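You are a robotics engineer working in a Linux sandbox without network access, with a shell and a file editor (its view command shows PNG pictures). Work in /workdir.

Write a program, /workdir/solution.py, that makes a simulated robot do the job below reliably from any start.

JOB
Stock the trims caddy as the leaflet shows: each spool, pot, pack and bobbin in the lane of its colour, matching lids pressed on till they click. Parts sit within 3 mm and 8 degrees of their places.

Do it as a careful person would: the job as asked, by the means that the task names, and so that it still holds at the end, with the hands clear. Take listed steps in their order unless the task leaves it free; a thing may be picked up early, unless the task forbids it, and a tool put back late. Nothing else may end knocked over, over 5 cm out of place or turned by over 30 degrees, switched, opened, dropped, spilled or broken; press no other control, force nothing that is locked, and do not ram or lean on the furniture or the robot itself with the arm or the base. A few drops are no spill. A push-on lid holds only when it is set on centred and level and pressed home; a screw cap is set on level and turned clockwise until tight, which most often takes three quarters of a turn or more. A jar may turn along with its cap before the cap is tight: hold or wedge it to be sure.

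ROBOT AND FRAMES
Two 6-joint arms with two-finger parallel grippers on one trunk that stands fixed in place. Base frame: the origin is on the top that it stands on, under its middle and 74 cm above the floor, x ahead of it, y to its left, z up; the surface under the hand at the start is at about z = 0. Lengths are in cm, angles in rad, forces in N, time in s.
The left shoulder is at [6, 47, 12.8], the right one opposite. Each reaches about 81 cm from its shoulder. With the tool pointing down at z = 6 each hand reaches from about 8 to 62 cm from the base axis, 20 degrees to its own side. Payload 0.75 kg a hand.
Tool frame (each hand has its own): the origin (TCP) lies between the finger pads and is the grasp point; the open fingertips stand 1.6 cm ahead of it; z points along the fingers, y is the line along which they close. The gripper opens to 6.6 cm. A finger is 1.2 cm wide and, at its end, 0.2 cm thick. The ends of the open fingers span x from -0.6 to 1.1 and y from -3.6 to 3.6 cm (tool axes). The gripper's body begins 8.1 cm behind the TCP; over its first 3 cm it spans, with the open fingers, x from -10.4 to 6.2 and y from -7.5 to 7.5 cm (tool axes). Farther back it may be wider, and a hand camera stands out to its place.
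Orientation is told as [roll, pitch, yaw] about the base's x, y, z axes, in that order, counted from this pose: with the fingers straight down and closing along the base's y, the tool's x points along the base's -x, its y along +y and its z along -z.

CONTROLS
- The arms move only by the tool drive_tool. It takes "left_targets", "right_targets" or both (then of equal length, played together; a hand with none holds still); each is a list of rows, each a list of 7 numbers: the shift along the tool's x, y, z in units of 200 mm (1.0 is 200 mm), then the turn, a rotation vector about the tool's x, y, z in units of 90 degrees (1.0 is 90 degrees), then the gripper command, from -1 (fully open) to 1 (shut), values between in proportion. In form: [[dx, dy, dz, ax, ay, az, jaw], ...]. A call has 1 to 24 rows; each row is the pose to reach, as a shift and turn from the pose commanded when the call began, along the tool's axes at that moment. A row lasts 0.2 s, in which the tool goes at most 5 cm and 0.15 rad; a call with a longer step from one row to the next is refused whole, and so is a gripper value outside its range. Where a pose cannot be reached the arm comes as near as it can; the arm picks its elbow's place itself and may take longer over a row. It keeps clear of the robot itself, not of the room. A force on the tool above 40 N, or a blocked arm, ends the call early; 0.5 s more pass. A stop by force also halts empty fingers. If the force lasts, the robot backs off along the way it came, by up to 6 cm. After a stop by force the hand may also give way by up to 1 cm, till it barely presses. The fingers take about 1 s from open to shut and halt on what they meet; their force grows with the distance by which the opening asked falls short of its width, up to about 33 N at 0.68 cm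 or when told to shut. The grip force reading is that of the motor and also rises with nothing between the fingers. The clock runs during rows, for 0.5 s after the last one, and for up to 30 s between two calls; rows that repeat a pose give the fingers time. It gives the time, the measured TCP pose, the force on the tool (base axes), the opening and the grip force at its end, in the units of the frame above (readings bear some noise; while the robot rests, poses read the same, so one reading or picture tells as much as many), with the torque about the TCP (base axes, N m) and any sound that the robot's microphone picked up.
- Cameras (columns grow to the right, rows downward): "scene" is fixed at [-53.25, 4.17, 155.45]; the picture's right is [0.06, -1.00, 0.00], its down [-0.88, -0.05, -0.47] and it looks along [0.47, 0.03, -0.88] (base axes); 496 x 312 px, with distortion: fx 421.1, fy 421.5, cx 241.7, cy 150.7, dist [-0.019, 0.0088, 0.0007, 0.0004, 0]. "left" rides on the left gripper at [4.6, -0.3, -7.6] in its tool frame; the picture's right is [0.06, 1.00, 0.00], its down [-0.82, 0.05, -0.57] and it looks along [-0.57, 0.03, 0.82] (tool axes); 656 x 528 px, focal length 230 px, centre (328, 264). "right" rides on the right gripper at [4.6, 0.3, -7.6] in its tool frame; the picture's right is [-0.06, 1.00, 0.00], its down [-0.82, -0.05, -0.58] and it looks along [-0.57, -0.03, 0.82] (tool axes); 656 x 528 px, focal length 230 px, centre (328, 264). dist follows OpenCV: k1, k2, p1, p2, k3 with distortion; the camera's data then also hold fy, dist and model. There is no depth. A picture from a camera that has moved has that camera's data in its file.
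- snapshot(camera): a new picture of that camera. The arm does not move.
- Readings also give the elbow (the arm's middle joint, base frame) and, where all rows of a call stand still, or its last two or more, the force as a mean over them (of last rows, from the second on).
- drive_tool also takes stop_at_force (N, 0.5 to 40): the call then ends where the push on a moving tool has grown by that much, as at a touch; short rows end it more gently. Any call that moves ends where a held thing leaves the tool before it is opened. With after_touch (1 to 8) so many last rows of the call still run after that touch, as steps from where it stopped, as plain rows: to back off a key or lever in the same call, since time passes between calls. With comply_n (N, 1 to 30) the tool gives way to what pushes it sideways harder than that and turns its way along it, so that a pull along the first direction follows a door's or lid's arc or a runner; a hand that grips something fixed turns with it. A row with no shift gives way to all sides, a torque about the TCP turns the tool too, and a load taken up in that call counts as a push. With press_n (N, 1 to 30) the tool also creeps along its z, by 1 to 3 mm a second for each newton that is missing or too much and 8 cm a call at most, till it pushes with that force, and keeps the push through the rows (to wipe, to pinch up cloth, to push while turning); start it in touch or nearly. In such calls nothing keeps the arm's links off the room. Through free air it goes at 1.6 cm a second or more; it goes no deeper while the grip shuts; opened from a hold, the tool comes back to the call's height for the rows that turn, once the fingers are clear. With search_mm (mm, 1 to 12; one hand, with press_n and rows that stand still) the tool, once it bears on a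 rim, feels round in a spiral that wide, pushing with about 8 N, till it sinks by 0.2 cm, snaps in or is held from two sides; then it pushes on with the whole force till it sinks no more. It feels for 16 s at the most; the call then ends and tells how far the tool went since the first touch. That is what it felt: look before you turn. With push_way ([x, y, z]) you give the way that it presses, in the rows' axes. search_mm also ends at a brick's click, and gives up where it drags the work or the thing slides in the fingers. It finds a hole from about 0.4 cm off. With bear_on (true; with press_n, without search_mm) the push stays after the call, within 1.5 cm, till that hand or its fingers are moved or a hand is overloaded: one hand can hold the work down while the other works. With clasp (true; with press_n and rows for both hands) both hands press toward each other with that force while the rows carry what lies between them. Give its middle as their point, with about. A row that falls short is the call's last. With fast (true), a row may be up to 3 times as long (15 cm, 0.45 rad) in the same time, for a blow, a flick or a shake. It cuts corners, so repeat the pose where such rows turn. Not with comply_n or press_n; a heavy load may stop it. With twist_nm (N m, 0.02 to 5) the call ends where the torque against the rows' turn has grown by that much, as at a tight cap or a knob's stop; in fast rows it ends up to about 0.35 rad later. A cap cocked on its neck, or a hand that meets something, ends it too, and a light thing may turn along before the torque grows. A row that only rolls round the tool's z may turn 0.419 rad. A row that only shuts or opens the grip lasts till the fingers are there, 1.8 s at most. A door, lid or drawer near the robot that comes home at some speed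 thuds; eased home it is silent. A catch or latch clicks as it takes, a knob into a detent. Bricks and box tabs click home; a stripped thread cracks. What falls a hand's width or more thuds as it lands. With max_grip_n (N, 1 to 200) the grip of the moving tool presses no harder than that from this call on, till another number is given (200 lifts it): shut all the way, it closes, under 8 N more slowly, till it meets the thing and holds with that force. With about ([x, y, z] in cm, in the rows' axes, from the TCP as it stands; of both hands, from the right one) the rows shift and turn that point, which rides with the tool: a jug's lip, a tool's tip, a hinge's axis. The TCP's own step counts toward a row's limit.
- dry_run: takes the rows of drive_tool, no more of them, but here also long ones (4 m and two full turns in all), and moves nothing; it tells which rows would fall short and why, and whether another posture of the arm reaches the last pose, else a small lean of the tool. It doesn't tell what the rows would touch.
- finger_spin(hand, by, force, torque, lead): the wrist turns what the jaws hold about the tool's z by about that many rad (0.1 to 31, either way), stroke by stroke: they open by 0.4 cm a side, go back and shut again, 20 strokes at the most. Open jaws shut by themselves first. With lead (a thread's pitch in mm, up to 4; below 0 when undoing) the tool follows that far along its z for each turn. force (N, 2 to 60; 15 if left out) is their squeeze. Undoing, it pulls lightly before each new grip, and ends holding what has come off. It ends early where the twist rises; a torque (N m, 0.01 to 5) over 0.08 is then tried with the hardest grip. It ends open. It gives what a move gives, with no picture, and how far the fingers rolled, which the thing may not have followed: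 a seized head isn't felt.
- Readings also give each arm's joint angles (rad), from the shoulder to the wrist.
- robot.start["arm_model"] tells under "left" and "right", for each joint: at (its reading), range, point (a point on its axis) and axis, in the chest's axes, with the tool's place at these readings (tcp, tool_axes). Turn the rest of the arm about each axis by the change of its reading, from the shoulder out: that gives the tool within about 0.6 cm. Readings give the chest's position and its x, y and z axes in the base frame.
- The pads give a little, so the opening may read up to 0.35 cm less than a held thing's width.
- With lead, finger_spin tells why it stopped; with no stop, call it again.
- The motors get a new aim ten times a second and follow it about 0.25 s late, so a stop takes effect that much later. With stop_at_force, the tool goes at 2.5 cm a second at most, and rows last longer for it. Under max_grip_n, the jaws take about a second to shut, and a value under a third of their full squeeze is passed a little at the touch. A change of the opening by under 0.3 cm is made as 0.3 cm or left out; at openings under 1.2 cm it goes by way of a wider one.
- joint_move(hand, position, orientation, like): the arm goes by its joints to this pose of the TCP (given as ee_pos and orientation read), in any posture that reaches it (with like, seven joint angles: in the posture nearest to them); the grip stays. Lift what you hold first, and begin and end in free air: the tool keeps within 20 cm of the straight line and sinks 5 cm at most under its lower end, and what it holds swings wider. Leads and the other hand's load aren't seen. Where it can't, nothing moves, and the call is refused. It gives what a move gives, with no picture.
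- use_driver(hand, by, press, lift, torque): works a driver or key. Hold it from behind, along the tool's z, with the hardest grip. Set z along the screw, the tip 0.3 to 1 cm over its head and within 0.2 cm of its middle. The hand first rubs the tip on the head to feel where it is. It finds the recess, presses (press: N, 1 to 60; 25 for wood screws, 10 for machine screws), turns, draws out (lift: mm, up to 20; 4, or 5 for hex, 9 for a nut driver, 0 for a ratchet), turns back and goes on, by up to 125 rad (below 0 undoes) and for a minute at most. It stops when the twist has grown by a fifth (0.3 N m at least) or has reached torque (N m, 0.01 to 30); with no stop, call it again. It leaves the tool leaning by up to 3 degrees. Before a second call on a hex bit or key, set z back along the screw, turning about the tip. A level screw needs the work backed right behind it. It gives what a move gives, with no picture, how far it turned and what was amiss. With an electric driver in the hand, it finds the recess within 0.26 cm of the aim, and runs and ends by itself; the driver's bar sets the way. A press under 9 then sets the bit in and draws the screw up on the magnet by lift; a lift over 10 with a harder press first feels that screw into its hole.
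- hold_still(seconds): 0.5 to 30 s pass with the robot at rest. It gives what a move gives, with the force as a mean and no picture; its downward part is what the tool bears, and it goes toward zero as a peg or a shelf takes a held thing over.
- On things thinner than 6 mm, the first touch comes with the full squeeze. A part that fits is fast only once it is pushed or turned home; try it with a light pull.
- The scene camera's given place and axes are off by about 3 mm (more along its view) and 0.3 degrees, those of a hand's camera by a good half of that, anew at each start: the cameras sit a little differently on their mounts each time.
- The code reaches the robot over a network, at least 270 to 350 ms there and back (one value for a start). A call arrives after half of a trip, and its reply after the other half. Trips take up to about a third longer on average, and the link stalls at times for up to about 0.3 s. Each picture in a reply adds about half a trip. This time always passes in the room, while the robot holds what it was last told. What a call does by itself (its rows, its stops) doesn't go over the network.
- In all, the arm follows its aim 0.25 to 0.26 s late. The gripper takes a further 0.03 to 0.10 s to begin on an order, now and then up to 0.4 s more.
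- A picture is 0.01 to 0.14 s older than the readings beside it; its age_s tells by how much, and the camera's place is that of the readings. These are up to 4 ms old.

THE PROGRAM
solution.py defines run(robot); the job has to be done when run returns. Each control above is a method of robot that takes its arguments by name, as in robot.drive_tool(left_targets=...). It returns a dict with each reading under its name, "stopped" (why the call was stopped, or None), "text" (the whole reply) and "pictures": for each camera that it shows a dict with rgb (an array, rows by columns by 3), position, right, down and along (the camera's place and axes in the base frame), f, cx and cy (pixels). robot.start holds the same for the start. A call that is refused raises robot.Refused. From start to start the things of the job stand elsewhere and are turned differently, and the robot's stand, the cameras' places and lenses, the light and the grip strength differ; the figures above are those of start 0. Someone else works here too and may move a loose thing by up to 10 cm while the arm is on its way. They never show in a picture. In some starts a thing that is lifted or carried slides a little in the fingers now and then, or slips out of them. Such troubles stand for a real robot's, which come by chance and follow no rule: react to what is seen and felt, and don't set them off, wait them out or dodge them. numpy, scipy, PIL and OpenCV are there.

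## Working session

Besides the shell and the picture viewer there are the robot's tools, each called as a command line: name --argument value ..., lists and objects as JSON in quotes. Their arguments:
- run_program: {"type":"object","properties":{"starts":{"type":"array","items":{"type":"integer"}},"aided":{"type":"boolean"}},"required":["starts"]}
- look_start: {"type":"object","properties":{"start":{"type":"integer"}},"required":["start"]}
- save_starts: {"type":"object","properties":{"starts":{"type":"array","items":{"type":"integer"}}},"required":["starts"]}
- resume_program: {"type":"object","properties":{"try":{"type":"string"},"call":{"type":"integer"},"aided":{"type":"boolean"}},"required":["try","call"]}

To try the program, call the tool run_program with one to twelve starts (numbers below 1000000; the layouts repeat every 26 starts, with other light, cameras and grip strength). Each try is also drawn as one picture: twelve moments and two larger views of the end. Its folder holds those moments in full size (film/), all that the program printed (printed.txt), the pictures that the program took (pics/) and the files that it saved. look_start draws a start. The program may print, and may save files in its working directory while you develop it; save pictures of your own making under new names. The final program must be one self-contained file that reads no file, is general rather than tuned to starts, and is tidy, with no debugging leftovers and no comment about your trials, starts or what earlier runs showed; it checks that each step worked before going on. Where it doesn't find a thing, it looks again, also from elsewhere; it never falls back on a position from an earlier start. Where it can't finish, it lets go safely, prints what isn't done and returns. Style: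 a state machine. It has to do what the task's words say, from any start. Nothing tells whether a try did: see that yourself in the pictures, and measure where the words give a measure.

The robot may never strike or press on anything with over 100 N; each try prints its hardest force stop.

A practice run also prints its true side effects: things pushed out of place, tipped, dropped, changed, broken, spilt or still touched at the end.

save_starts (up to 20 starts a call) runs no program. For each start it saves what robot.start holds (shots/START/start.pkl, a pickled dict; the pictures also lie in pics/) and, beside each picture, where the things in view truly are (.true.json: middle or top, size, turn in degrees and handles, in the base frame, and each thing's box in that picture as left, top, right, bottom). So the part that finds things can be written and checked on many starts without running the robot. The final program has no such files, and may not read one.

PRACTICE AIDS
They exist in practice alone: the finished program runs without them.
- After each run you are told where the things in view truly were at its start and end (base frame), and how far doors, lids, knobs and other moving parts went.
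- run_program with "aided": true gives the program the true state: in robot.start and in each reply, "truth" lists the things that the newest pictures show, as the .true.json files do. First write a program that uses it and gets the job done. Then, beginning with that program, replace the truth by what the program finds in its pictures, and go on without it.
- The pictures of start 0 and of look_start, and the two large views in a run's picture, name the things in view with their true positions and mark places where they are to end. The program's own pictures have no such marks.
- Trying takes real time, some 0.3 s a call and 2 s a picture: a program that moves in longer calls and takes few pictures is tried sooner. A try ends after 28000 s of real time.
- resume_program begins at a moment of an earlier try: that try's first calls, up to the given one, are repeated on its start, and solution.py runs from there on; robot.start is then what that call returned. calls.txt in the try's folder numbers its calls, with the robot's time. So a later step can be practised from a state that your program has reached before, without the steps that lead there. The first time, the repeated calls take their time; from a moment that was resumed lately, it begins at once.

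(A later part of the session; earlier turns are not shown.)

run_program --starts '[55,56,69,75,78,79,80,81,82,83,84,85]' --aided true

```text
start 55: the program ran to its end; ended at 1025 s after 519 calls; force stops 0; side effects: none; picture: runs/025_start55/film.png
truly, at the start (base frame, cm): trims caddy middle [32.2, -1.8, 2.9], turned -91.0 degrees; black trims spool middle [47.7, 34.6, 3.7], turned -171.0 degrees; black ring pot middle [45.1, -37.6, 2.5], turned -155.0 degrees; black hook tape pack middle [33.9, 43.4, 0.8], turned -178.0 degrees; black plastic bobbin middle [21.2, -27.2, 1.0], turned 57.0 degrees; pink trims spool middle [24.1, 15.5, 2.9], turned -101.0 degrees; pink ring pot middle [44.0, -20.8, 2.5], turned 90.0 degrees; pink hook tape pack middle [32.2, 25.2, 2.9], turned 161.0 degrees; pink plastic bobbin middle [21.6, -21.4, 1.2], turned -175.0 degrees; white trims spool middle [40.4, 15.3, 1.7], turned 159.0 degrees; white ring pot middle [28.4, -18.8, 2.5], turned 41.0 degrees; white hook tape pack middle [24.4, 35.4, 2.9], turned 176.0 degrees; white plastic bobbin middle [22.0, -41.0, 0.5], turned -165.0 degrees; black pot lid middle [43.3, -30.8, 1.3], turned -148.0 degrees; pink pot lid middle [33.1, -27.7, 1.3], turned 175.0 degrees; white pot lid middle [35.5, -20.8, 1.3], turned 90.0 degrees
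truly, at the end (base frame, cm): trims caddy middle [32.2, -1.8, 2.9], turned -91.0 degrees; black trims spool middle [39.9, 6.2, 4.7], turned 159.0 degrees; black ring pot middle [33.2, 6.3, 3.5], turned -109.0 degrees; black hook tape pack middle [27.9, 6.4, 3.9], turned -91.0 degrees; black plastic bobbin middle [24.0, 6.6, 2.3], turned -131.0 degrees; pink trims spool middle [39.7, -2.0, 4.7], turned -97.0 degrees; pink ring pot middle [33.0, -1.7, 3.5], turned 104.0 degrees; pink hook tape pack middle [27.6, -1.7, 3.9], turned 89.0 degrees; pink plastic bobbin middle [23.8, -1.6, 2.3], turned 22.0 degrees; white trims spool middle [39.6, -10.1, 4.7], turned 110.0 degrees; white ring pot middle [32.9, -9.9, 3.5], turned 48.0 degrees; white hook tape pack middle [27.5, -9.9, 3.9], turned -91.0 degrees; white plastic bobbin middle [23.6, -9.8, 2.3], turned 159.0 degrees; black pot lid middle [33.2, 6.3, 4.9], turned -110.0 degrees; pink pot lid middle [33.0, -1.7, 4.9], turned -167.0 degrees; white pot lid middle [32.9, -9.9, 4.9], turned 104.0 degrees
The caddy is stocked.

start 56: the program ran to its end; ended at 1136 s after 569 calls; force stops 0; side effects: none; picture: runs/025_start56/film.png
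truly, at the start (base frame, cm): trims caddy middle [31.8, -0.8, 2.9], turned -92.0 degrees; black trims spool middle [33.5, 18.9, 3.7], turned -125.0 degrees; black ring pot middle [50.4, -44.4, 2.1], turned -11.0 degrees; black hook tape pack middle [48.6, 11.8, 2.6], turned -66.0 degrees; black plastic bobbin middle [22.2, -39.7, 1.3], turned 9.0 degrees; pink trims spool middle [47.4, 31.2, 3.7], turned -98.0 degrees; pink ring pot middle [44.5, -19.1, 1.7], turned 114.0 degrees; pink hook tape pack middle [25.8, 22.1, 2.9], turned 106.0 degrees; pink plastic bobbin middle [26.7, -22.5, 1.3], turned 167.0 degrees; white trims spool middle [53.3, 20.8, 1.7], turned 84.0 degrees; white ring pot middle [50.4, -33.9, 2.1], turned 112.0 degrees; white hook tape pack middle [32.7, 34.3, 2.9], turned -111.0 degrees; white plastic bobbin middle [30.0, -34.1, 1.3], turned 135.0 degrees; black pot lid middle [36.5, -35.6, 1.3], turned -149.0 degrees; pink pot lid middle [37.1, -43.9, 1.3], turned -105.0 degrees; white pot lid middle [32.0, -23.5, 1.3], turned 171.0 degrees
truly, at the end (base frame, cm): trims caddy middle [31.7, -0.5, 2.9], turned -93.0 degrees; black trims spool middle [39.6, 7.4, 4.7], turned -127.0 degrees; black ring pot middle [32.9, 7.6, 3.5], turned 59.0 degrees; black hook tape pack middle [27.5, 7.8, 3.9], turned -93.0 degrees; black plastic bobbin middle [23.7, 8.0, 2.3], turned 177.0 degrees; pink trims spool middle [39.3, -0.9, 4.7], turned -143.0 degrees; pink ring pot middle [32.6, -0.6, 3.5], turned 132.0 degrees; pink hook tape pack middle [27.2, -0.4, 3.9], turned -93.0 degrees; pink plastic bobbin middle [23.4, -0.2, 2.3], turned 145.0 degrees; white trims spool middle [38.9, -9.0, 4.7], turned -109.0 degrees; white ring pot middle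 [32.2, -8.8, 3.5], turned 161.0 degrees; white hook tape pack middle [26.7, -8.5, 3.9], turned -93.0 degrees; white plastic bobbin middle [23.0, -8.3, 2.3], turned 124.0 degrees; black pot lid middle [32.9, 7.6, 4.9], turned -82.0 degrees; pink pot lid middle [32.6, -0.6, 4.9], turned -44.0 degrees; white pot lid middle [32.2, -8.8, 4.9], turned -166.0 degrees
pink pack: a pose is out of reach
The caddy is stocked.

start 69: the program ran to its end; ended at 1062 s after 543 calls; force stops 0; side effects: none; picture: runs/025_start69/film.png
truly, at the start (base frame, cm): trims caddy middle [29.2, 1.8, 2.9], turned 149.0 degrees; black trims spool middle [53.3, 28.1, 1.7], turned -93.0 degrees; black ring pot middle [50.5, -28.2, 2.1], turned -175.0 degrees; black hook tape pack middle [44.4, 44.9, 0.8], turned 21.0 degrees; black plastic bobbin middle [22.2, -31.2, 1.3], turned 6.0 degrees; pink trims spool middle [26.8, 20.8, 3.7], turned 177.0 degrees; pink ring pot middle [44.0, -20.8, 2.5], turned 90.0 degrees; pink hook tape pack middle [30.7, 43.4, 0.8], turned 8.0 degrees; pink plastic bobbin middle [48.6, -19.1, 1.3], turned 98.0 degrees; white trims spool middle [40.6, 27.7, 3.7], turned 180.0 degrees; white ring pot middle [45.3, -40.4, 2.1], turned 116.0 degrees; white hook tape pack middle [24.7, 42.0, 2.6], turned 91.0 degrees; white plastic bobbin middle [24.7, -37.8, 1.3], turned -31.0 degrees; black pot lid middle [27.9, -20.3, 1.3], turned -116.0 degrees; pink pot lid middle [33.4, -35.4, 1.3], turned 63.0 degrees; white pot lid middle [34.9, -17.8, 1.3], turned -108.0 degrees
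truly, at the end (base frame, cm): trims caddy middle [29.3, 1.8, 2.9], turned 149.0 degrees; black trims spool middle [32.4, -8.8, 4.7], turned 59.0 degrees; black ring pot middle [35.9, -3.1, 3.5], turned -117.0 degrees; black hook tape pack middle [38.7, 1.6, 3.9], turned 149.0 degrees; black plastic bobbin middle [40.6, 4.8, 2.3], turned 60.0 degrees; pink trims spool middle [25.4, -4.6, 4.7], turned 151.0 degrees; pink ring pot middle [28.8, 1.0, 3.5], turned 108.0 degrees; pink hook tape pack middle [31.6, 5.7, 3.9], turned 149.0 degrees; pink plastic bobbin middle [33.6, 9.0, 2.3], turned 141.0 degrees; white trims spool middle [18.4, -0.4, 4.7], turned 143.0 degrees; white ring pot middle [21.8, 5.4, 3.5], turned -171.0 degrees; white hook tape pack middle [24.7, 10.0, 3.9], turned -31.0 degrees; black pot lid middle [35.9, -3.1, 4.9], turned -110.0 degrees; pink pot lid middle [28.8, 1.0, 4.9], turned 106.0 degrees; white pot lid middle [21.8, 5.4, 4.9], turned -76.0 degrees; pink sleep shorts middle [33.9, 56.0, 3.2], its own corners (two of the hem, then the upper outer ends) [[37.9, 60.9, 0.1], [26.9, 58.9, 0.1], [25.2, 61.1, 2.5], [38.2, 65.2, 0.5]], the middle of its top edge [25.4, 56.8, 4.5], 20% lying open
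The caddy is stocked.

start 75: the program ran to its end; ended at 1013 s after 498 calls; force stops 0; side effects: none; picture: runs/025_start75/film.png
truly, at the start (base frame, cm): trims caddy middle [33.2, 0.8, 2.9], turned -173.0 degrees; black trims spool middle [26.9, 13.7, 2.5], turned 180.0 degrees; black ring pot middle [45.8, -38.2, 2.5], turned -124.0 degrees; black hook tape pack middle [38.9, 37.7, 2.9], turned 19.0 degrees; black plastic bobbin middle [23.5, -37.1, 1.3], turned -66.0 degrees; pink trims spool middle [49.0, 28.9, 3.7], turned -125.0 degrees; pink ring pot middle [43.4, -19.3, 2.5], turned 28.0 degrees; pink hook tape pack middle [28.9, 29.3, 2.9], turned -176.0 degrees; pink plastic bobbin middle [30.4, -28.4, 1.3], turned 104.0 degrees; white trims spool middle [25.7, 22.0, 3.7], turned 175.0 degrees; white ring pot middle [44.0, -29.4, 2.5], turned 86.0 degrees; white hook tape pack middle [27.0, 34.0, 2.9], turned -92.0 degrees; white plastic bobbin middle [22.4, -28.5, 1.3], turned 68.0 degrees; black pot lid middle [38.7, -38.7, 1.3], turned -90.0 degrees; pink pot lid middle [32.5, -38.4, 1.3], turned 71.0 degrees; white pot lid middle [35.3, -19.2, 1.3], turned -58.0 degrees
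truly, at the end (base frame, cm): trims caddy middle [33.2, 0.8, 2.9], turned -173.0 degrees; black trims spool middle [42.3, -5.7, 4.7], turned -134.0 degrees; black ring pot middle [41.4, 0.8, 3.5], turned -79.0 degrees; black hook tape pack middle [40.8, 6.2, 3.9], turned 7.0 degrees; black plastic bobbin middle [40.4, 10.0, 2.3], turned -47.0 degrees; pink trims spool middle [34.1, -6.7, 4.7], turned -170.0 degrees; pink ring pot middle [33.4, 0.0, 3.5], turned 56.0 degrees; pink hook tape pack middle [32.7, 5.3, 3.9], turned -174.0 degrees; pink plastic bobbin middle [32.2, 9.1, 2.3], turned -162.0 degrees; white trims spool middle [26.0, -7.7, 4.7], turned 151.0 degrees; white ring pot middle [25.2, -0.9, 3.5], turned 122.0 degrees; white hook tape pack middle [24.5, 4.4, 3.9], turned -174.0 degrees; white plastic bobbin middle [24.1, 8.1, 2.3], turned 82.0 degrees; black pot lid middle [41.4, 0.8, 4.9], turned -58.0 degrees; pink pot lid middle [33.4, 0.0, 4.9], turned 125.0 degrees; white pot lid middle [25.2, -0.9, 4.9], turned -43.0 degrees
black bobbin: it is not where it was
The caddy is stocked.

start 78: the program ran to its end; ended at 1118 s after 581 calls; force stops 0; side effects: none; picture: runs/025_start78/film.png
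truly, at the start (base frame, cm): trims caddy middle [25.2, 10.7, 2.9], turned -3.0 degrees; black trims spool middle [42.2, 37.6, 3.7], turned 85.0 degrees; black ring pot middle [41.6, -27.8, 2.5], turned 97.0 degrees; black hook tape pack middle [18.3, 29.8, 2.9], turned 25.0 degrees; pink trims spool middle [32.6, 29.6, 3.7], turned 175.0 degrees; pink ring pot middle [39.2, -8.0, 2.1], turned -69.0 degrees; pink hook tape pack middle [23.7, 49.9, 2.9], turned 160.0 degrees; pink plastic bobbin middle [45.0, -18.8, 0.9], turned 78.0 degrees; white trims spool middle [34.9, 48.8, 3.7], turned 110.0 degrees; white ring pot middle [38.9, -20.2, 2.5], turned 88.0 degrees; black pot lid middle [30.5, -20.0, 1.3], turned 88.0 degrees; pink pot lid middle [26.9, -27.8, 1.3], turned 102.0 degrees; white pot lid middle [30.7, -12.8, 1.3], turned 88.0 degrees; pot board middle [30.5, -20.0, 0.4], turned -92.0 degrees; spool board middle [30.5, 39.5, 0.4], turned -90.0 degrees; trims caddy leaflet middle [56.5, 9.5, 13.3], turned -90.0 degrees
truly, at the end (base frame, cm): trims caddy middle [25.2, 10.7, 2.9], turned -3.0 degrees; black trims spool middle [17.3, 18.6, 4.7], turned 41.0 degrees; black ring pot middle [17.0, 11.8, 3.5], turned 142.0 degrees; black hook tape pack middle [16.7, 6.6, 3.9], turned -2.0 degrees; pink trims spool middle [25.5, 18.1, 4.7], turned 147.0 degrees; pink ring pot middle [25.1, 11.5, 3.5], turned -91.0 degrees; pink hook tape pack middle [24.9, 6.0, 3.9], turned 178.0 degrees; white trims spool middle [33.7, 17.8, 4.7], turned 59.0 degrees; white ring pot middle [33.4, 11.1, 3.5], turned 92.0 degrees; white hook tape pack middle [33.1, 5.7, 3.9], turned 177.0 degrees; black pot lid middle [17.0, 11.8, 4.9], turned 131.0 degrees; pink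 pot lid middle [25.1, 11.5, 4.9], turned 78.0 degrees; white pot lid middle [33.4, 11.1, 4.9], turned 115.0 degrees; spool board middle [30.5, 39.5, 0.4], turned -90.0 degrees; pink sleep shorts middle [28.9, 66.0, 3.2], its own corners (two of the hem, then the upper outer ends) [[32.9, 70.8, 0.1], [21.9, 68.9, 0.1], [20.2, 71.1, 2.5], [33.2, 75.1, 0.5]], the middle of its top edge [20.4, 66.8, 4.5], 19% lying open; pot board middle [30.4, -20.0, 0.4], turned -92.0 degrees
white pot: it is not where it was
black pack: stopped in row 5 (left hand): the held thing left the tool
The caddy is stocked.

start 79: the program ran to its end; ended at 975 s after 499 calls; force stops 0; side effects: none; picture: runs/025_start79/film.png
truly, at the start (base frame, cm): trims caddy middle [27.6, 5.3, 2.9], turned -167.0 degrees; black trims spool middle [37.6, 21.9, 2.9], turned 151.0 degrees; black ring pot middle [48.1, -34.9, 2.2], turned -179.0 degrees; black hook tape pack middle [37.1, 43.7, 2.9], turned -131.0 degrees; black plastic bobbin middle [27.0, -20.2, 1.3], turned -66.0 degrees; pink trims spool middle [44.7, 33.7, 3.7], turned -101.0 degrees; pink ring pot middle [43.0, -11.0, 2.2], turned 95.0 degrees; pink hook tape pack middle [31.7, 31.5, 2.9], turned -103.0 degrees; pink plastic bobbin middle [30.3, -15.4, 1.3], turned -46.0 degrees; white trims spool middle [17.3, 20.9, 1.7], turned -14.0 degrees; white ring pot middle [42.8, -26.4, 2.5], turned 68.0 degrees; white hook tape pack middle [28.4, 40.1, 2.9], turned -145.0 degrees; white plastic bobbin middle [11.5, -25.0, 0.5], turned -86.0 degrees; black pot lid middle [23.9, -14.1, 1.3], turned 34.0 degrees; pink pot lid middle [33.6, -30.5, 1.3], turned 104.0 degrees; white pot lid middle [41.3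, -18.2, 1.3], turned 151.0 degrees
truly, at the end (base frame, cm): trims caddy middle [27.6, 5.3, 2.9], turned -167.0 degrees; black trims spool middle [37.3, -0.1, 4.7], turned 120.0 degrees; black ring pot middle [35.7, 6.4, 3.5], turned -86.0 degrees; black hook tape pack middle [34.4, 11.7, 3.9], turned -167.0 degrees; black plastic bobbin middle [33.6, 15.4, 2.3], turned -15.0 degrees; pink trims spool middle [29.3, -2.0, 4.7], turned -141.0 degrees; pink ring pot middle [27.7, 4.5, 3.5], turned 90.0 degrees; pink hook tape pack middle [26.6, 9.8, 3.9], turned -167.0 degrees; white trims spool middle [21.4, -3.9, 4.7], turned 166.0 degrees; white ring pot middle [19.8, 2.7, 3.5], turned 111.0 degrees; white hook tape pack middle [18.6, 7.9, 3.9], turned -167.0 degrees; white plastic bobbin middle [17.6, 11.6, 2.3], turned -136.0 degrees; black pot lid middle [35.7, 6.4, 4.9], turned 67.0 degrees; pink pot lid middle [27.7, 4.5, 4.9], turned 135.0 degrees; white pot lid middle [19.8, 2.7, 4.9], turned -172.0 degrees; spool board middle [35.6, 35.0, 0.4], turned -96.0 degrees
The caddy is stocked.

start 80: the program ran to its end; ended at 1006 s after 518 calls; force stops 0; side effects: none; picture: runs/025_start80/film.png
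truly, at the start (base frame, cm): trims caddy middle [27.4, 1.7, 2.9], turned -80.0 degrees; black trims spool middle [43.2, 32.5, 3.7], turned -158.0 degrees; black ring pot middle [47.7, -34.2, 2.5], turned -56.0 degrees; black hook tape pack middle [37.3, 35.8, 2.9], turned -72.0 degrees; black plastic bobbin middle [13.9, -27.6, 0.5], turned 54.0 degrees; pink trims spool middle [38.7, 19.7, 3.7], turned -78.0 degrees; pink ring pot middle [44.0, -20.8, 2.5], turned 90.0 degrees; pink hook tape pack middle [24.3, 26.6, 2.9], turned 67.0 degrees; pink plastic bobbin middle [27.3, -17.7, 1.3], turned -133.0 degrees; white trims spool middle [47.8, 22.7, 3.7], turned 36.0 degrees; white ring pot middle [29.7, -23.1, 2.5], turned 9.0 degrees; white hook tape pack middle [27.6, 37.8, 2.9], turned -121.0 degrees; white plastic bobbin middle [11.8, -33.8, 0.5], turned 49.0 degrees; black pot lid middle [35.5, -28.0, 1.3], turned 90.0 degrees; pink pot lid middle [32.0, -35.2, 1.3], turned -162.0 degrees; white pot lid middle [38.1, -17.5, 1.3], turned -79.0 degrees
truly, at the end (base frame, cm): trims caddy middle [22.3, 0.2, 2.9], turned -79.0 degrees; black trims spool middle [28.1, 9.6, 4.7], turned 160.0 degrees; black ring pot middle [21.5, 8.3, 3.5], turned -8.0 degrees; black hook tape pack middle [16.3, 7.4, 3.9], turned -79.0 degrees; black plastic bobbin middle [12.6, 6.7, 2.3], turned 6.0 degrees; pink trims spool middle [29.6, 1.5, 4.7], turned -105.0 degrees; pink ring pot middle [23.1, 0.4, 3.5], turned 118.0 degrees; pink hook tape pack middle [17.9, -0.7, 3.9], turned 101.0 degrees; pink plastic bobbin middle [14.0, -1.4, 2.3], turned 176.0 degrees; white trims spool middle [31.2, -6.6, 4.7], turned 4.0 degrees; white ring pot middle [24.6, -7.7, 3.5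], turned 28.0 degrees; white hook tape pack middle [19.2, -8.8, 3.9], turned 101.0 degrees; white plastic bobbin middle [15.5, -9.5, 2.3], turned -16.0 degrees; black pot lid middle [21.5, 8.3, 4.9], turned 117.0 degrees; pink pot lid middle [23.1, 0.4, 4.9], turned -124.0 degrees; white pot lid middle [24.6, -7.7, 4.9], turned -48.0 degrees
The caddy is stocked.

start 81: the program ran to its end; ended at 1053 s after 531 calls; force stops 0; side effects: none; picture: runs/025_start81/film.png
truly, at the start (base frame, cm): trims caddy middle [32.2, -1.8, 2.9], turned -91.0 degrees; black trims spool middle [47.7, 34.6, 3.7], turned -171.0 degrees; black ring pot middle [45.1, -37.6, 2.5], turned -155.0 degrees; black hook tape pack middle [33.9, 43.5, 0.8], turned -178.0 degrees; black plastic bobbin middle [21.2, -27.2, 1.0], turned 57.0 degrees; pink trims spool middle [24.1, 15.5, 2.9], turned -101.0 degrees; pink ring pot middle [44.0, -20.8, 2.5], turned 90.0 degrees; pink hook tape pack middle [32.2, 25.2, 2.9], turned 161.0 degrees; pink plastic bobbin middle [21.6, -21.4, 1.2], turned -175.0 degrees; white trims spool middle [40.4, 15.3, 1.7], turned 159.0 degrees; white ring pot middle [28.4, -18.8, 2.5], turned 41.0 degrees; white hook tape pack middle [24.4, 35.4, 2.9], turned 176.0 degrees; white plastic bobbin middle [22.1, -41.0, 0.5], turned -165.0 degrees; black pot lid middle [43.3, -30.8, 1.3], turned -148.0 degrees; pink pot lid middle [33.1, -27.7, 1.3], turned 175.0 degrees; white pot lid middle [35.5, -20.8, 1.3], turned 90.0 degrees
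truly, at the end (base frame, cm): trims caddy middle [32.2, -1.7, 2.9], turned -91.0 degrees; black trims spool middle [39.8, 6.3, 4.7], turned 157.0 degrees; black ring pot middle [33.2, 6.4, 3.5], turned -108.0 degrees; black hook tape pack middle [27.8, 6.6, 3.9], turned -91.0 degrees; black plastic bobbin middle [24.0, 6.6, 2.3], turned 59.0 degrees; pink trims spool middle [39.7, -1.9, 4.7], turned -97.0 degrees; pink ring pot middle [33.1, -1.6, 3.5], turned 116.0 degrees; pink hook tape pack middle [27.7, -1.7, 3.9], turned 89.0 degrees; pink plastic bobbin middle [23.8, -1.5, 2.3], turned 16.0 degrees; white trims spool middle [39.5, -10.1, 4.7], turned 120.0 degrees; white ring pot middle [32.9, -9.9, 3.5], turned 47.0 degrees; white hook tape pack middle [27.5, -9.9, 3.9], turned -91.0 degrees; white plastic bobbin middle [23.6, -9.7, 2.3], turned 146.0 degrees; black pot lid middle [33.2, 6.4, 4.9], turned -110.0 degrees; pink pot lid middle [33.1, -1.6, 4.9], turned -162.0 degrees; white pot lid middle [32.9, -9.9, 4.9], turned 100.0 degrees
The caddy is stocked.

start 82: the program ran to its end; ended at 1183 s after 578 calls; force stops 0; side effects: none; picture: runs/025_start82/film.png
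truly, at the start (base frame, cm): trims caddy middle [31.8, -0.8, 2.9], turned -92.0 degrees; black trims spool middle [33.5, 18.9, 3.7], turned -125.0 degrees; black ring pot middle [50.4, -44.4, 2.1], turned -11.0 degrees; black hook tape pack middle [48.6, 11.8, 2.6], turned -66.0 degrees; black plastic bobbin middle [22.2, -39.7, 1.3], turned 9.0 degrees; pink trims spool middle [47.4, 31.2, 3.7], turned -98.0 degrees; pink ring pot middle [44.5, -19.1, 1.7], turned 114.0 degrees; pink hook tape pack middle [25.8, 22.1, 2.9], turned 106.0 degrees; pink plastic bobbin middle [26.7, -22.5, 1.3], turned 167.0 degrees; white trims spool middle [53.3, 20.8, 1.7], turned 84.0 degrees; white ring pot middle [50.4, -33.9, 2.1], turned 112.0 degrees; white hook tape pack middle [32.7, 34.3, 2.9], turned -111.0 degrees; white plastic bobbin middle [30.0, -34.1, 1.3], turned 135.0 degrees; black pot lid middle [36.5, -35.6, 1.3], turned -149.0 degrees; pink pot lid middle [37.1, -43.9, 1.3], turned -105.0 degrees; white pot lid middle [32.0, -23.5, 1.3], turned 171.0 degrees
truly, at the end (base frame, cm): trims caddy middle [31.8, -0.8, 2.9], turned -92.0 degrees; black trims spool middle [39.6, 7.2, 4.7], turned -120.0 degrees; black ring pot middle [32.9, 7.3, 3.5], turned 49.0 degrees; black hook tape pack middle [27.6, 7.5, 3.9], turned -92.0 degrees; black plastic bobbin middle [23.7, 7.7, 2.3], turned -161.0 degrees; pink trims spool middle [39.4, -1.1, 4.7], turned -122.0 degrees; pink ring pot middle [32.6, -0.7, 3.5], turned 142.0 degrees; pink hook tape pack middle [27.3, -0.7, 3.9], turned 88.0 degrees; pink plastic bobbin middle [23.4, -0.4, 2.3], turned 147.0 degrees; white trims spool middle [39.0, -9.2, 4.7], turned -96.0 degrees; white ring pot middle [32.3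, -9.0, 3.5], turned 163.0 degrees; white hook tape pack middle [26.9, -8.8, 3.9], turned -92.0 degrees; white plastic bobbin middle [23.2, -8.6, 2.3], turned 121.0 degrees; black pot lid middle [32.9, 7.3, 4.9], turned -86.0 degrees; pink pot lid middle [32.6, -0.7, 4.9], turned -52.0 degrees; white pot lid middle [32.3, -9.0, 4.9], turned -173.0 degrees
pink pack: it does not show in its place
The caddy is stocked.

start 83: the program ran to its end; ended at 1018 s after 507 calls; force stops 0; side effects: none; picture: runs/025_start83/film.png
truly, at the start (base frame, cm): trims caddy middle [32.0, -0.5, 2.9], turned -90.0 degrees; black trims spool middle [23.7, 16.9, 2.9], turned 171.0 degrees; black ring pot middle [48.1, -40.3, 2.1], turned 46.0 degrees; black hook tape pack middle [31.1, 16.8, 2.6], turned 127.0 degrees; black plastic bobbin middle [24.5, -37.5, 1.3], turned 178.0 degrees; pink trims spool middle [35.9, 27.2, 3.7], turned -102.0 degrees; pink ring pot middle [41.6, -20.2, 2.5], turned 169.0 degrees; pink hook tape pack middle [24.1, 41.0, 2.9], turned -19.0 degrees; pink plastic bobbin middle [26.5, -16.6, 1.2], turned 27.0 degrees; white trims spool middle [48.2, 35.5, 3.7], turned 171.0 degrees; white ring pot middle [42.2, -28.4, 2.5], turned 175.0 degrees; white hook tape pack middle [23.6, 30.2, 2.9], turned 106.0 degrees; white plastic bobbin middle [11.4, -28.6, 0.5], turned -13.0 degrees; black pot lid middle [32.8, -27.3, 1.3], turned 7.0 degrees; pink pot lid middle [35.9, -36.9, 1.3], turned -169.0 degrees; white pot lid middle [32.6, -18.4, 1.3], turned -138.0 degrees
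truly, at the end (base frame, cm): trims caddy middle [31.8, -0.5, 2.9], turned -90.0 degrees; black trims spool middle [39.4, 7.6, 4.7], turned -176.0 degrees; black ring pot middle [32.6, 7.6, 3.5], turned 144.0 degrees; black hook tape pack middle [27.2, 7.7, 3.9], turned 90.0 degrees; black plastic bobbin middle [23.5, 7.8, 2.3], turned -20.0 degrees; pink trims spool middle [39.3, -0.6, 4.7], turned -127.0 degrees; pink ring pot middle [32.7, -0.5, 3.5], turned -176.0 degrees; pink hook tape pack middle [27.3, -0.4, 3.9], turned -90.0 degrees; pink plastic bobbin middle [23.4, -0.4, 2.3], turned -45.0 degrees; white trims spool middle [39.3, -8.8, 4.7], turned 140.0 degrees; white ring pot middle [32.6, -8.7, 3.5], turned -156.0 degrees; white hook tape pack middle [27.2, -8.8, 3.9], turned 90.0 degrees; white plastic bobbin middle [23.4, -8.7, 2.3], turned -70.0 degrees; black pot lid middle [32.6, 7.6, 4.9], turned 14.0 degrees; pink pot lid middle [32.7, -0.5, 4.9], turned -128.0 degrees; white pot lid middle [32.6, -8.7, 4.9], turned -120.0 degrees
The caddy is stocked.

start 84: the program ran to its end; ended at 1114 s after 550 calls; force stops 0; side effects: none; picture: runs/025_start84/film.png
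truly, at the start (base frame, cm): trims caddy middle [24.4, 5.9, 2.9], turned 159.0 degrees; black trims spool middle [35.9, 35.8, 3.7], turned 172.0 degrees; black ring pot middle [29.9, -12.6, 2.5], turned 167.0 degrees; black hook tape pack middle [48.9, 37.8, 2.9], turned 17.0 degrees; black plastic bobbin middle [22.9, -26.8, 1.3], turned 4.0 degrees; pink trims spool middle [41.9, 36.9, 3.7], turned -80.0 degrees; pink ring pot middle [44.0, -15.8, 2.5], turned 90.0 degrees; pink hook tape pack middle [32.5, 44.8, 2.9], turned -43.0 degrees; pink plastic bobbin middle [24.0, -11.7, 1.2], turned -118.0 degrees; white trims spool middle [41.5, 26.9, 3.7], turned -42.0 degrees; white ring pot middle [44.0, -23.0, 2.5], turned 90.0 degrees; white hook tape pack middle [24.1, 37.2, 2.9], turned 138.0 degrees; white plastic bobbin middle [31.2, -35.4, 0.5], turned 162.0 degrees; black pot lid middle [21.3, -18.6, 1.1], turned -23.0 degrees; pink pot lid middle [31.9, -25.8, 1.3], turned -33.0 degrees; white pot lid middle [35.5, -15.8, 1.3], turned 90.0 degrees
truly, at the end (base frame, cm): trims caddy middle [24.3, 5.7, 2.9], turned 158.0 degrees; black trims spool middle [29.2, -4.3, 4.7], turned 122.0 degrees; black ring pot middle [31.7, 2.0, 3.5], turned 174.0 degrees; black hook tape pack middle [33.7, 6.9, 3.9], turned -21.0 degrees; black plastic bobbin middle [35.1, 10.5, 2.3], turned 68.0 degrees; pink trims spool middle [21.5, -1.3, 4.7], turned -135.0 degrees; pink ring pot middle [24.1, 5.0, 3.5], turned 128.0 degrees; pink hook tape pack middle [26.1, 10.0, 3.9], turned -22.0 degrees; white trims spool middle [13.9, 1.7, 4.7], turned -93.0 degrees; white ring pot middle [16.4, 8.0, 3.5], turned 128.0 degrees; white hook tape pack middle [18.5, 12.9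, 3.9], turned 158.0 degrees; white plastic bobbin middle [19.8, 16.6, 2.3], turned 146.0 degrees; black pot lid middle [31.7, 2.0, 4.9], turned -120.0 degrees; pink pot lid middle [24.1, 5.0, 4.9], turned -2.0 degrees; white pot lid middle [16.4, 8.0, 4.9], turned 110.0 degrees; spool board middle [35.6, 35.0, 0.4], turned -88.0 degrees
The caddy is stocked.

start 85: the program ran to its end; ended at 1106 s after 570 calls; force stops 0; side effects: none; picture: runs/025_start85/film.png
truly, at the start (base frame, cm): trims caddy middle [34.7, 9.4, 2.9], turned -91.0 degrees; black trims spool middle [41.2, 45.5, 3.7], turned -115.0 degrees; black ring pot middle [48.4, -24.7, 2.5], turned 82.0 degrees; black hook tape pack middle [43.7, 26.2, 2.1], turned -1.0 degrees; black plastic bobbin middle [24.8, -29.7, 1.0], turned -77.0 degrees; pink trims spool middle [36.9, 26.1, 2.9], turned -53.0 degrees; pink ring pot middle [44.5, -7.9, 2.5], turned 27.0 degrees; pink hook tape pack middle [27.3, 35.7, 2.9], turned -9.0 degrees; pink plastic bobbin middle [26.9, -7.7, 1.3], turned -75.0 degrees; white trims spool middle [53.8, 44.9, 1.7], turned -93.0 degrees; white ring pot middle [37.4, -25.5, 2.5], turned 110.0 degrees; white hook tape pack middle [27.0, 48.2, 2.9], turned 67.0 degrees; white plastic bobbin middle [12.3, -18.7, 0.5], turned -60.0 degrees; black pot lid middle [34.4, -18.6, 1.3], turned 11.0 degrees; pink pot lid middle [21.6, -15.7, 1.2], turned -80.0 degrees; white pot lid middle [37.3, -8.3, 1.3], turned -91.0 degrees
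truly, at the end (base frame, cm): trims caddy middle [34.7, 9.4, 2.9], turned -91.0 degrees; black trims spool middle [42.3, 17.5, 4.7], turned -138.0 degrees; black ring pot middle [35.7, 17.6, 3.5], turned 158.0 degrees; black hook tape pack middle [30.2, 17.6, 3.9], turned -91.0 degrees; black plastic bobbin middle [26.5, 17.7, 2.3], turned -31.0 degrees; pink trims spool middle [42.2, 9.2, 4.7], turned -64.0 degrees; pink ring pot middle [35.5, 9.4, 3.5], turned 36.0 degrees; pink hook tape pack middle [30.1, 9.5, 3.9], turned -92.0 degrees; pink plastic bobbin middle [26.3, 9.6, 2.3], turned -33.0 degrees; white trims spool middle [42.1, 1.1, 4.7], turned -153.0 degrees; white ring pot middle [35.4, 1.1, 3.5], turned 140.0 degrees; white hook tape pack middle [29.9, 1.3, 3.9], turned 89.0 degrees; white plastic bobbin middle [26.2, 1.3, 2.3], turned -128.0 degrees; black pot lid middle [35.7, 17.6, 4.9], turned 72.0 degrees; pink pot lid middle [35.5, 9.4, 4.9], turned 180.0 degrees; white pot lid middle [35.4, 1.1, 4.9], turned -94.0 degrees
The caddy is stocked.
```

```bash
cd /workdir; cp -r src bak/src_v8; ls runs | tail -20; wc -l src/*.py; cat runs/025_start56*/trace.txt | head -120
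```

```text
024_start68
024_start70
024_start71
024_start73
024_start74
024_start75
024_start76
024_start77
025_start55
025_start56
025_start69
025_start75
025_start78
025_start79
025_start80
025_start81
025_start82
025_start83
025_start84
025_start85
   169 src/a_geometry.py
   249 src/b_view.py
   193 src/c_landmarks.py
   139 src/d_shapes.py
   169 src/e_arm.py
   145 src/f_scene.py
   384 src/g_finding.py
   280 src/h_planning.py
   104 src/i_survey.py
   381 src/j_job.py
  2213 total
[0 0s] wake  
[6 9s] survey  
   mount [ 4.73  0.23 -7.28]
   Caddy #8 0.84/843 [-0.9 -0.5 -3.4  1.5 -1.9  0.3]
   Caddy #10 0.81/716 [ 1.3  4.1  0.   0.5 -0.3 -0. ]
   Caddy #12 0.75/778 [-1.   1.5  0.1  0.1 -0.4 -0.3]
   Caddy #14 0.82/638 [-0.8 -0.   0.1  0.3  0.3  0.4]
   Caddy #16 0.77/742 [ 0.5 -0.5 -0.1 -0.1  0.  -0.1]
   Caddy #18 0.74/533 [-1.2 -0.3  0.5 -0.   0.1 -0.1]
   Caddy #22 0.72/309 [-0.1 -2.   0.6  0.1  0.1 -0. ]
   Caddy #26 0.78/641 [ 0.9 -0.6 -0.2 -0.1 -0.1  0. ]
   Caddy #28 0.88/140 [ 2.4 -1.3 -0.4 -0.1 -0.4 -0.1]
   Caddy #30 0.00/0 [0. 0. 0. 0. 0. 0.]
   Caddy #32 0.00/0 [0. 0. 0. 0. 0. 0.]
   Caddy #34 0.00/0 [0. 0. 0. 0. 0. 0.]
   Caddy #36 0.66/581 [-0.5 -1.6 -0.3  0.1  0.3 -0.1]
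   Board #16 0.00/0 [0. 0. 0. 0. 0. 0.]
   Board #18 0.68/134 [-1.6  1.1 -1.2 -0.   0.  -0.1]
   Board #22 0.65/167 [-1.3 -0.2 -0.8 -0.   0.1 -0. ]
   Board #26 0.66/123 [-1.1  0.6 -0.6 -0.1  0.   0. ]
   Board #28 0.76/84 [ 0.1  1.  -0.1  0.   0.  -0. ]
   Board #30 0.71/80 [-1.9 -0.4 -0.3 -0.   0.   0. ]
   Board #32 0.70/80 [-1.5 -0.4 -0.7  0.1 -0.   0. ]
   Board #34 0.66/110 [-1.5 -0.1 -0.7  0.   0.   0.1]
   Board #36 0.67/122 [-0.7  0.4 -1.1  0.1  0.2 -0. ]
   mount [ 4.71 -0.19 -7.33]
   Caddy #39 0.71/836 [ 1.4 -0.4 -4.4  0.4  0.9  0.3]
   Caddy #41 0.71/715 [-0.5  1.5  0.6  0.2  0.   0.2]
   Caddy #43 0.68/780 [ 0.4  1.5  0.3  0.2  0.3 -0. ]
   Caddy #45 0.70/660 [-0.3  0.7  0.1  0.4  0.1  0.1]
   Caddy #47 0.67/731 [0.5 1.4 0.5 0.2 0.  0.2]
   Caddy #49 0.63/507 [ 0.2 -0.9  0.  -0.4  0.2 -0.4]
   Caddy #53 0.64/203 [ 0.5  0.5  0.6 -0.1  0.3 -0.1]
   Caddy #57 0.67/592 [0.9 0.  0.  0.2 0.  0.1]
   Caddy #59 0.76/131 [-0.3 -1.3  0.8  0.1  0.   0.2]
   Caddy #61 0.76/13 [ 0.9  0.3  0.2  0.   0.  -0. ]
   Caddy #63 0.00/0 [0. 0. 0. 0. 0. 0.]
   Caddy #65 0.00/0 [0. 0. 0. 0. 0. 0.]
   Caddy #67 0.49/635 [ 0.9  0.3 -0.4 -0.2  0.1 -0.1]
   Board #47 0.00/0 [0. 0. 0. 0. 0. 0.]
   Board #49 0.74/146 [ 0.7  0.3 -1.2 -0.  -0.  -0.6]
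   Board #53 0.65/155 [ 0.2 -0.4 -1.3  0.  -0.  -0.5]
   Board #57 0.68/125 [-0.1  0.2 -0.9 -0.  -0.  -0.5]
   Board #59 0.62/92 [-1.4  0.4 -0.8 -0.   0.1 -0.4]
   Board #61 0.61/75 [-0.3 -0.8 -1.1  0.   0.1 -0.3]
   Board #63 0.62/76 [-0.3 -0.6 -1.4  0.3  0.1 -0.4]
   Board #65 0.67/74 [-0.2 -1.  -1.3 -0.2  0.  -0.4]
   Board #67 0.63/160 [-0.3  0.1 -1.7 -0.   0.1 -0.5]
   found black pack 0.75 [48.87 11.96  2.46] 12 true at [48.6, 11.8, 2.6]|12
   found black spool 0.84 [33.7  19.02  3.62] 0 true at [33.5, 18.9, 3.7]|0
   found black pot 0.60 [ 50.64 -44.28   1.62] 13 true at [50.4, -44.4, 2.1]|16
   found black lid 0.76 [ 36.79 -35.49   1.41] 0 true at [36.5, -35.6, 1.3]|0
   found black bobbin 0.77 [ 22.61 -39.58   1.25] 1 true at [22.2, -39.7, 1.3]|0
   found pink spool 0.68 [47.49 31.38  3.83] 0 true at [47.4, 31.2, 3.7]|0
   found pink pot 0.68 [ 44.9  -19.01   1.57] 1 true at [44.5, -19.1, 1.7]|0
   found pink bobbin 0.77 [ 27.02 -22.4    1.3 ] 1 true at [26.7, -22.5, 1.3]|0
   found pink pack 0.76 [25.99 22.22  2.86] 1 true at [25.8, 22.1, 2.9]|0
   found pink lid 0.66 [ 37.47 -43.8    1.38] 1 true at [37.1, -43.9, 1.3]|0
   found white lid 0.75 [ 32.3  -23.39   1.35] 1 true at [32.0, -23.5, 1.3]|0
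   found white pot 0.63 [ 50.8  -33.72   2.06] 15 true at [50.4, -33.9, 2.1]|16
   found white spool 0.64 [53.5  20.95  1.71] 88 true at [53.3, 20.8, 1.7]|90
   found white pack 0.74 [32.81 34.36  3.01] 1 true at [32.7, 34.3, 2.9]|0
   found white bobbin 0.86 [ 30.31 -33.98   1.43] 1 true at [30.0, -34.1, 1.3]|0
[67 142s] choose  
[67 142s] approach black bobbin true at [22.2, -39.7, 1.3]|0
   plan right cost 3.6 lean 10 grip [0.51 0.   1.33] 10 rest None
   Caddy #70 0.00/0 [0. 0. 0. 0. 0. 0.]
   track #70 0.84/73 [-1.4 -0.5  2.2 -0.1  0.1  0. ]
   track #72 0.87/150 [-0.4 -0.3  1.1  0.2 -0.5 -0. ]
[72 181s] grasp  
      slide #74 z 2.91 [ 0.3  0.5 -0.6] [1.5 0.7 2.4] gap 4.08
   held #78 0.78/65 [ 0.1 -0.1 -1.   0.  -0.8  0. ] true at [22.2, -39.7, 7.0]|1
[78 191s] carry  
   held #81 0.74/65 [ 0.4  0.  -0.8 -0.   0.2 -0. ] true seat [ 0.2 -0.2  6.9]|0
   Caddy #81 0.79/511 [-0.2  0.3 -0.2 -0.1 -0.2  0.1]
[81 199s] insert  
   held #83 0.71/65 [ 0.1  0.1 -0.1 -0.1  0.1 -0. ] true seat [-0.   0.1  3.9]|1
   Caddy #83 0.78/364 [ 0.1  0.3 -0.  -0.1 -0.1 -0. ]
      slide #84 z 6.95 [-0.3 -1.1 -1.5] [ 0.1 -0.7  1.3] gap 2.48
      slide #85 z 6.30 [0.3 1.3 1.3] [ -2.7 -10.2  -1.2] gap 2.48
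      slide #86 z 5.65 [-0.  -0.4 -2.5] [ 2.7 11.6 -0.3] gap 2.48
      slide #87 z 4.85 [0.4 0.3 3.1] [-0.3 -1.6  4.1] gap 2.48
      slide #88 z 4.45 [-0.2 -0.3 -1.6] [-0.1 -0.6  1.5] gap 2.48
      slide #89 z 3.65 [ 0.1 -0.1  0.8] [0.7 3.6 9.5] gap 2.48
   held #90 0.63/65 [-0.1  0.  -0.   0.1  0.3  0. ] true seat [-0.  0.  0.]|0
   Caddy #90 0.69/210 [ 0.2 -0.3  0.2  0.  -0.1  0. ]
[90 215s] release  true seat [-0.  0.  0.]|0
   Caddy #94 0.79/402 [-0.1  0.  -0.5 -0.  -0.2 -0.1]
   seated? black bobbin [94] True true seat [-0.  0.  0.]|0
>>> black bobbin: in place
[94 222s] choose  true seat [-0.  0.  0.]|0
[94 222s] approach pink bobbin true at [26.7, -22.5, 1.3]|0
   plan right cost 1.7 lean 0 grip [0.29 0.   1.4 ] 0 rest None
   Caddy #96 0.68/276 [ 0.3 -0.8 -0.  -0.  -0.   0.1]
   track #96 0.79/89 [-0.5 -0.4  0.1  0.2 -0.5  0.1]
   track #98 0.76/178 [-0.   0.   0.2  0.6 -1.6  0.2]
[98 232s] grasp  
      slide #100 z 2.74 [ 0.5 -0.6  0.7] [0.9 0.9 1.4] gap 4.08
   held #104 0.75/66 [-0.1 -0.1  1.2 -0.   0.   0. ] true at [26.6, -22.7, 6.9]|0
[104 242s] carry  
   held #106 0.67/65 [ 0.  -0.1  0.1  0.1 -0.2  0. ] true seat [0.2 0.1 7.5]|0
   Caddy #106 0.71/399 [-0.   0.3  0.2  0.1 -0.2 -0.2]
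[106 246s] insert  
   held #108 0.66/64 [ 0.1 -0.  -0.1  0.  -0.2  0. ] true seat [-0.  -0.1  4. ]|0
   Caddy #108 0.72/357 [ 0.1  0.5  0.6  0.1 -0.1 -0.1]
      slide #109 z 6.89 [-0.3  0.4  0.5] [1.1 1.6 2.1] gap 2.48
      slide #110 z 6.24 [-0.2 -0.7 -1.1] [-0.6 -0.3  2.1] gap 2.48
      slide #111 z 5.59 [0.2 0.6 0.2] [0.  1.2 1.8] gap 2.48
      slide #112 z 4.79 [-0.  -0.1  1.3] [0.9 1.3 1.6] gap 2.48
      slide #113 z 3.59 [0.4 0.  0.8] [-0.8 -0.7  9.5] gap 2.48
   held #114 0.58/64 [-0.2 -0.2  0.1  0.1 -0.2 -0. ] true seat [-0.   0.1  0. ]|0
   Caddy #114 0.63/300 [-0.3 -0.4  0.5  0.2 -0.   0.1]
[114 259s] release  true seat [-0.   0.1  0. ]|0
   Caddy #118 0.73/468 [-0.2  0.3  0.3  0.1 -0.1 -0.1]
   seated? pink bobbin [118] True true seat [-0.   0.1  0. ]|0
>>> pink bobbin: in place
[118 266s] choose  true seat [-0.   0.1  0. ]|0
[118 266s] approach white bobbin true at [30.0, -34.1, 1.3]|0
   plan right cost 1.7 lean 0 grip [0.29 0.   1.4 ] 0 rest None
   Caddy #120 0.50/34 [-0.2 -0.   0.6 -0.  -0.1  0. ]
```

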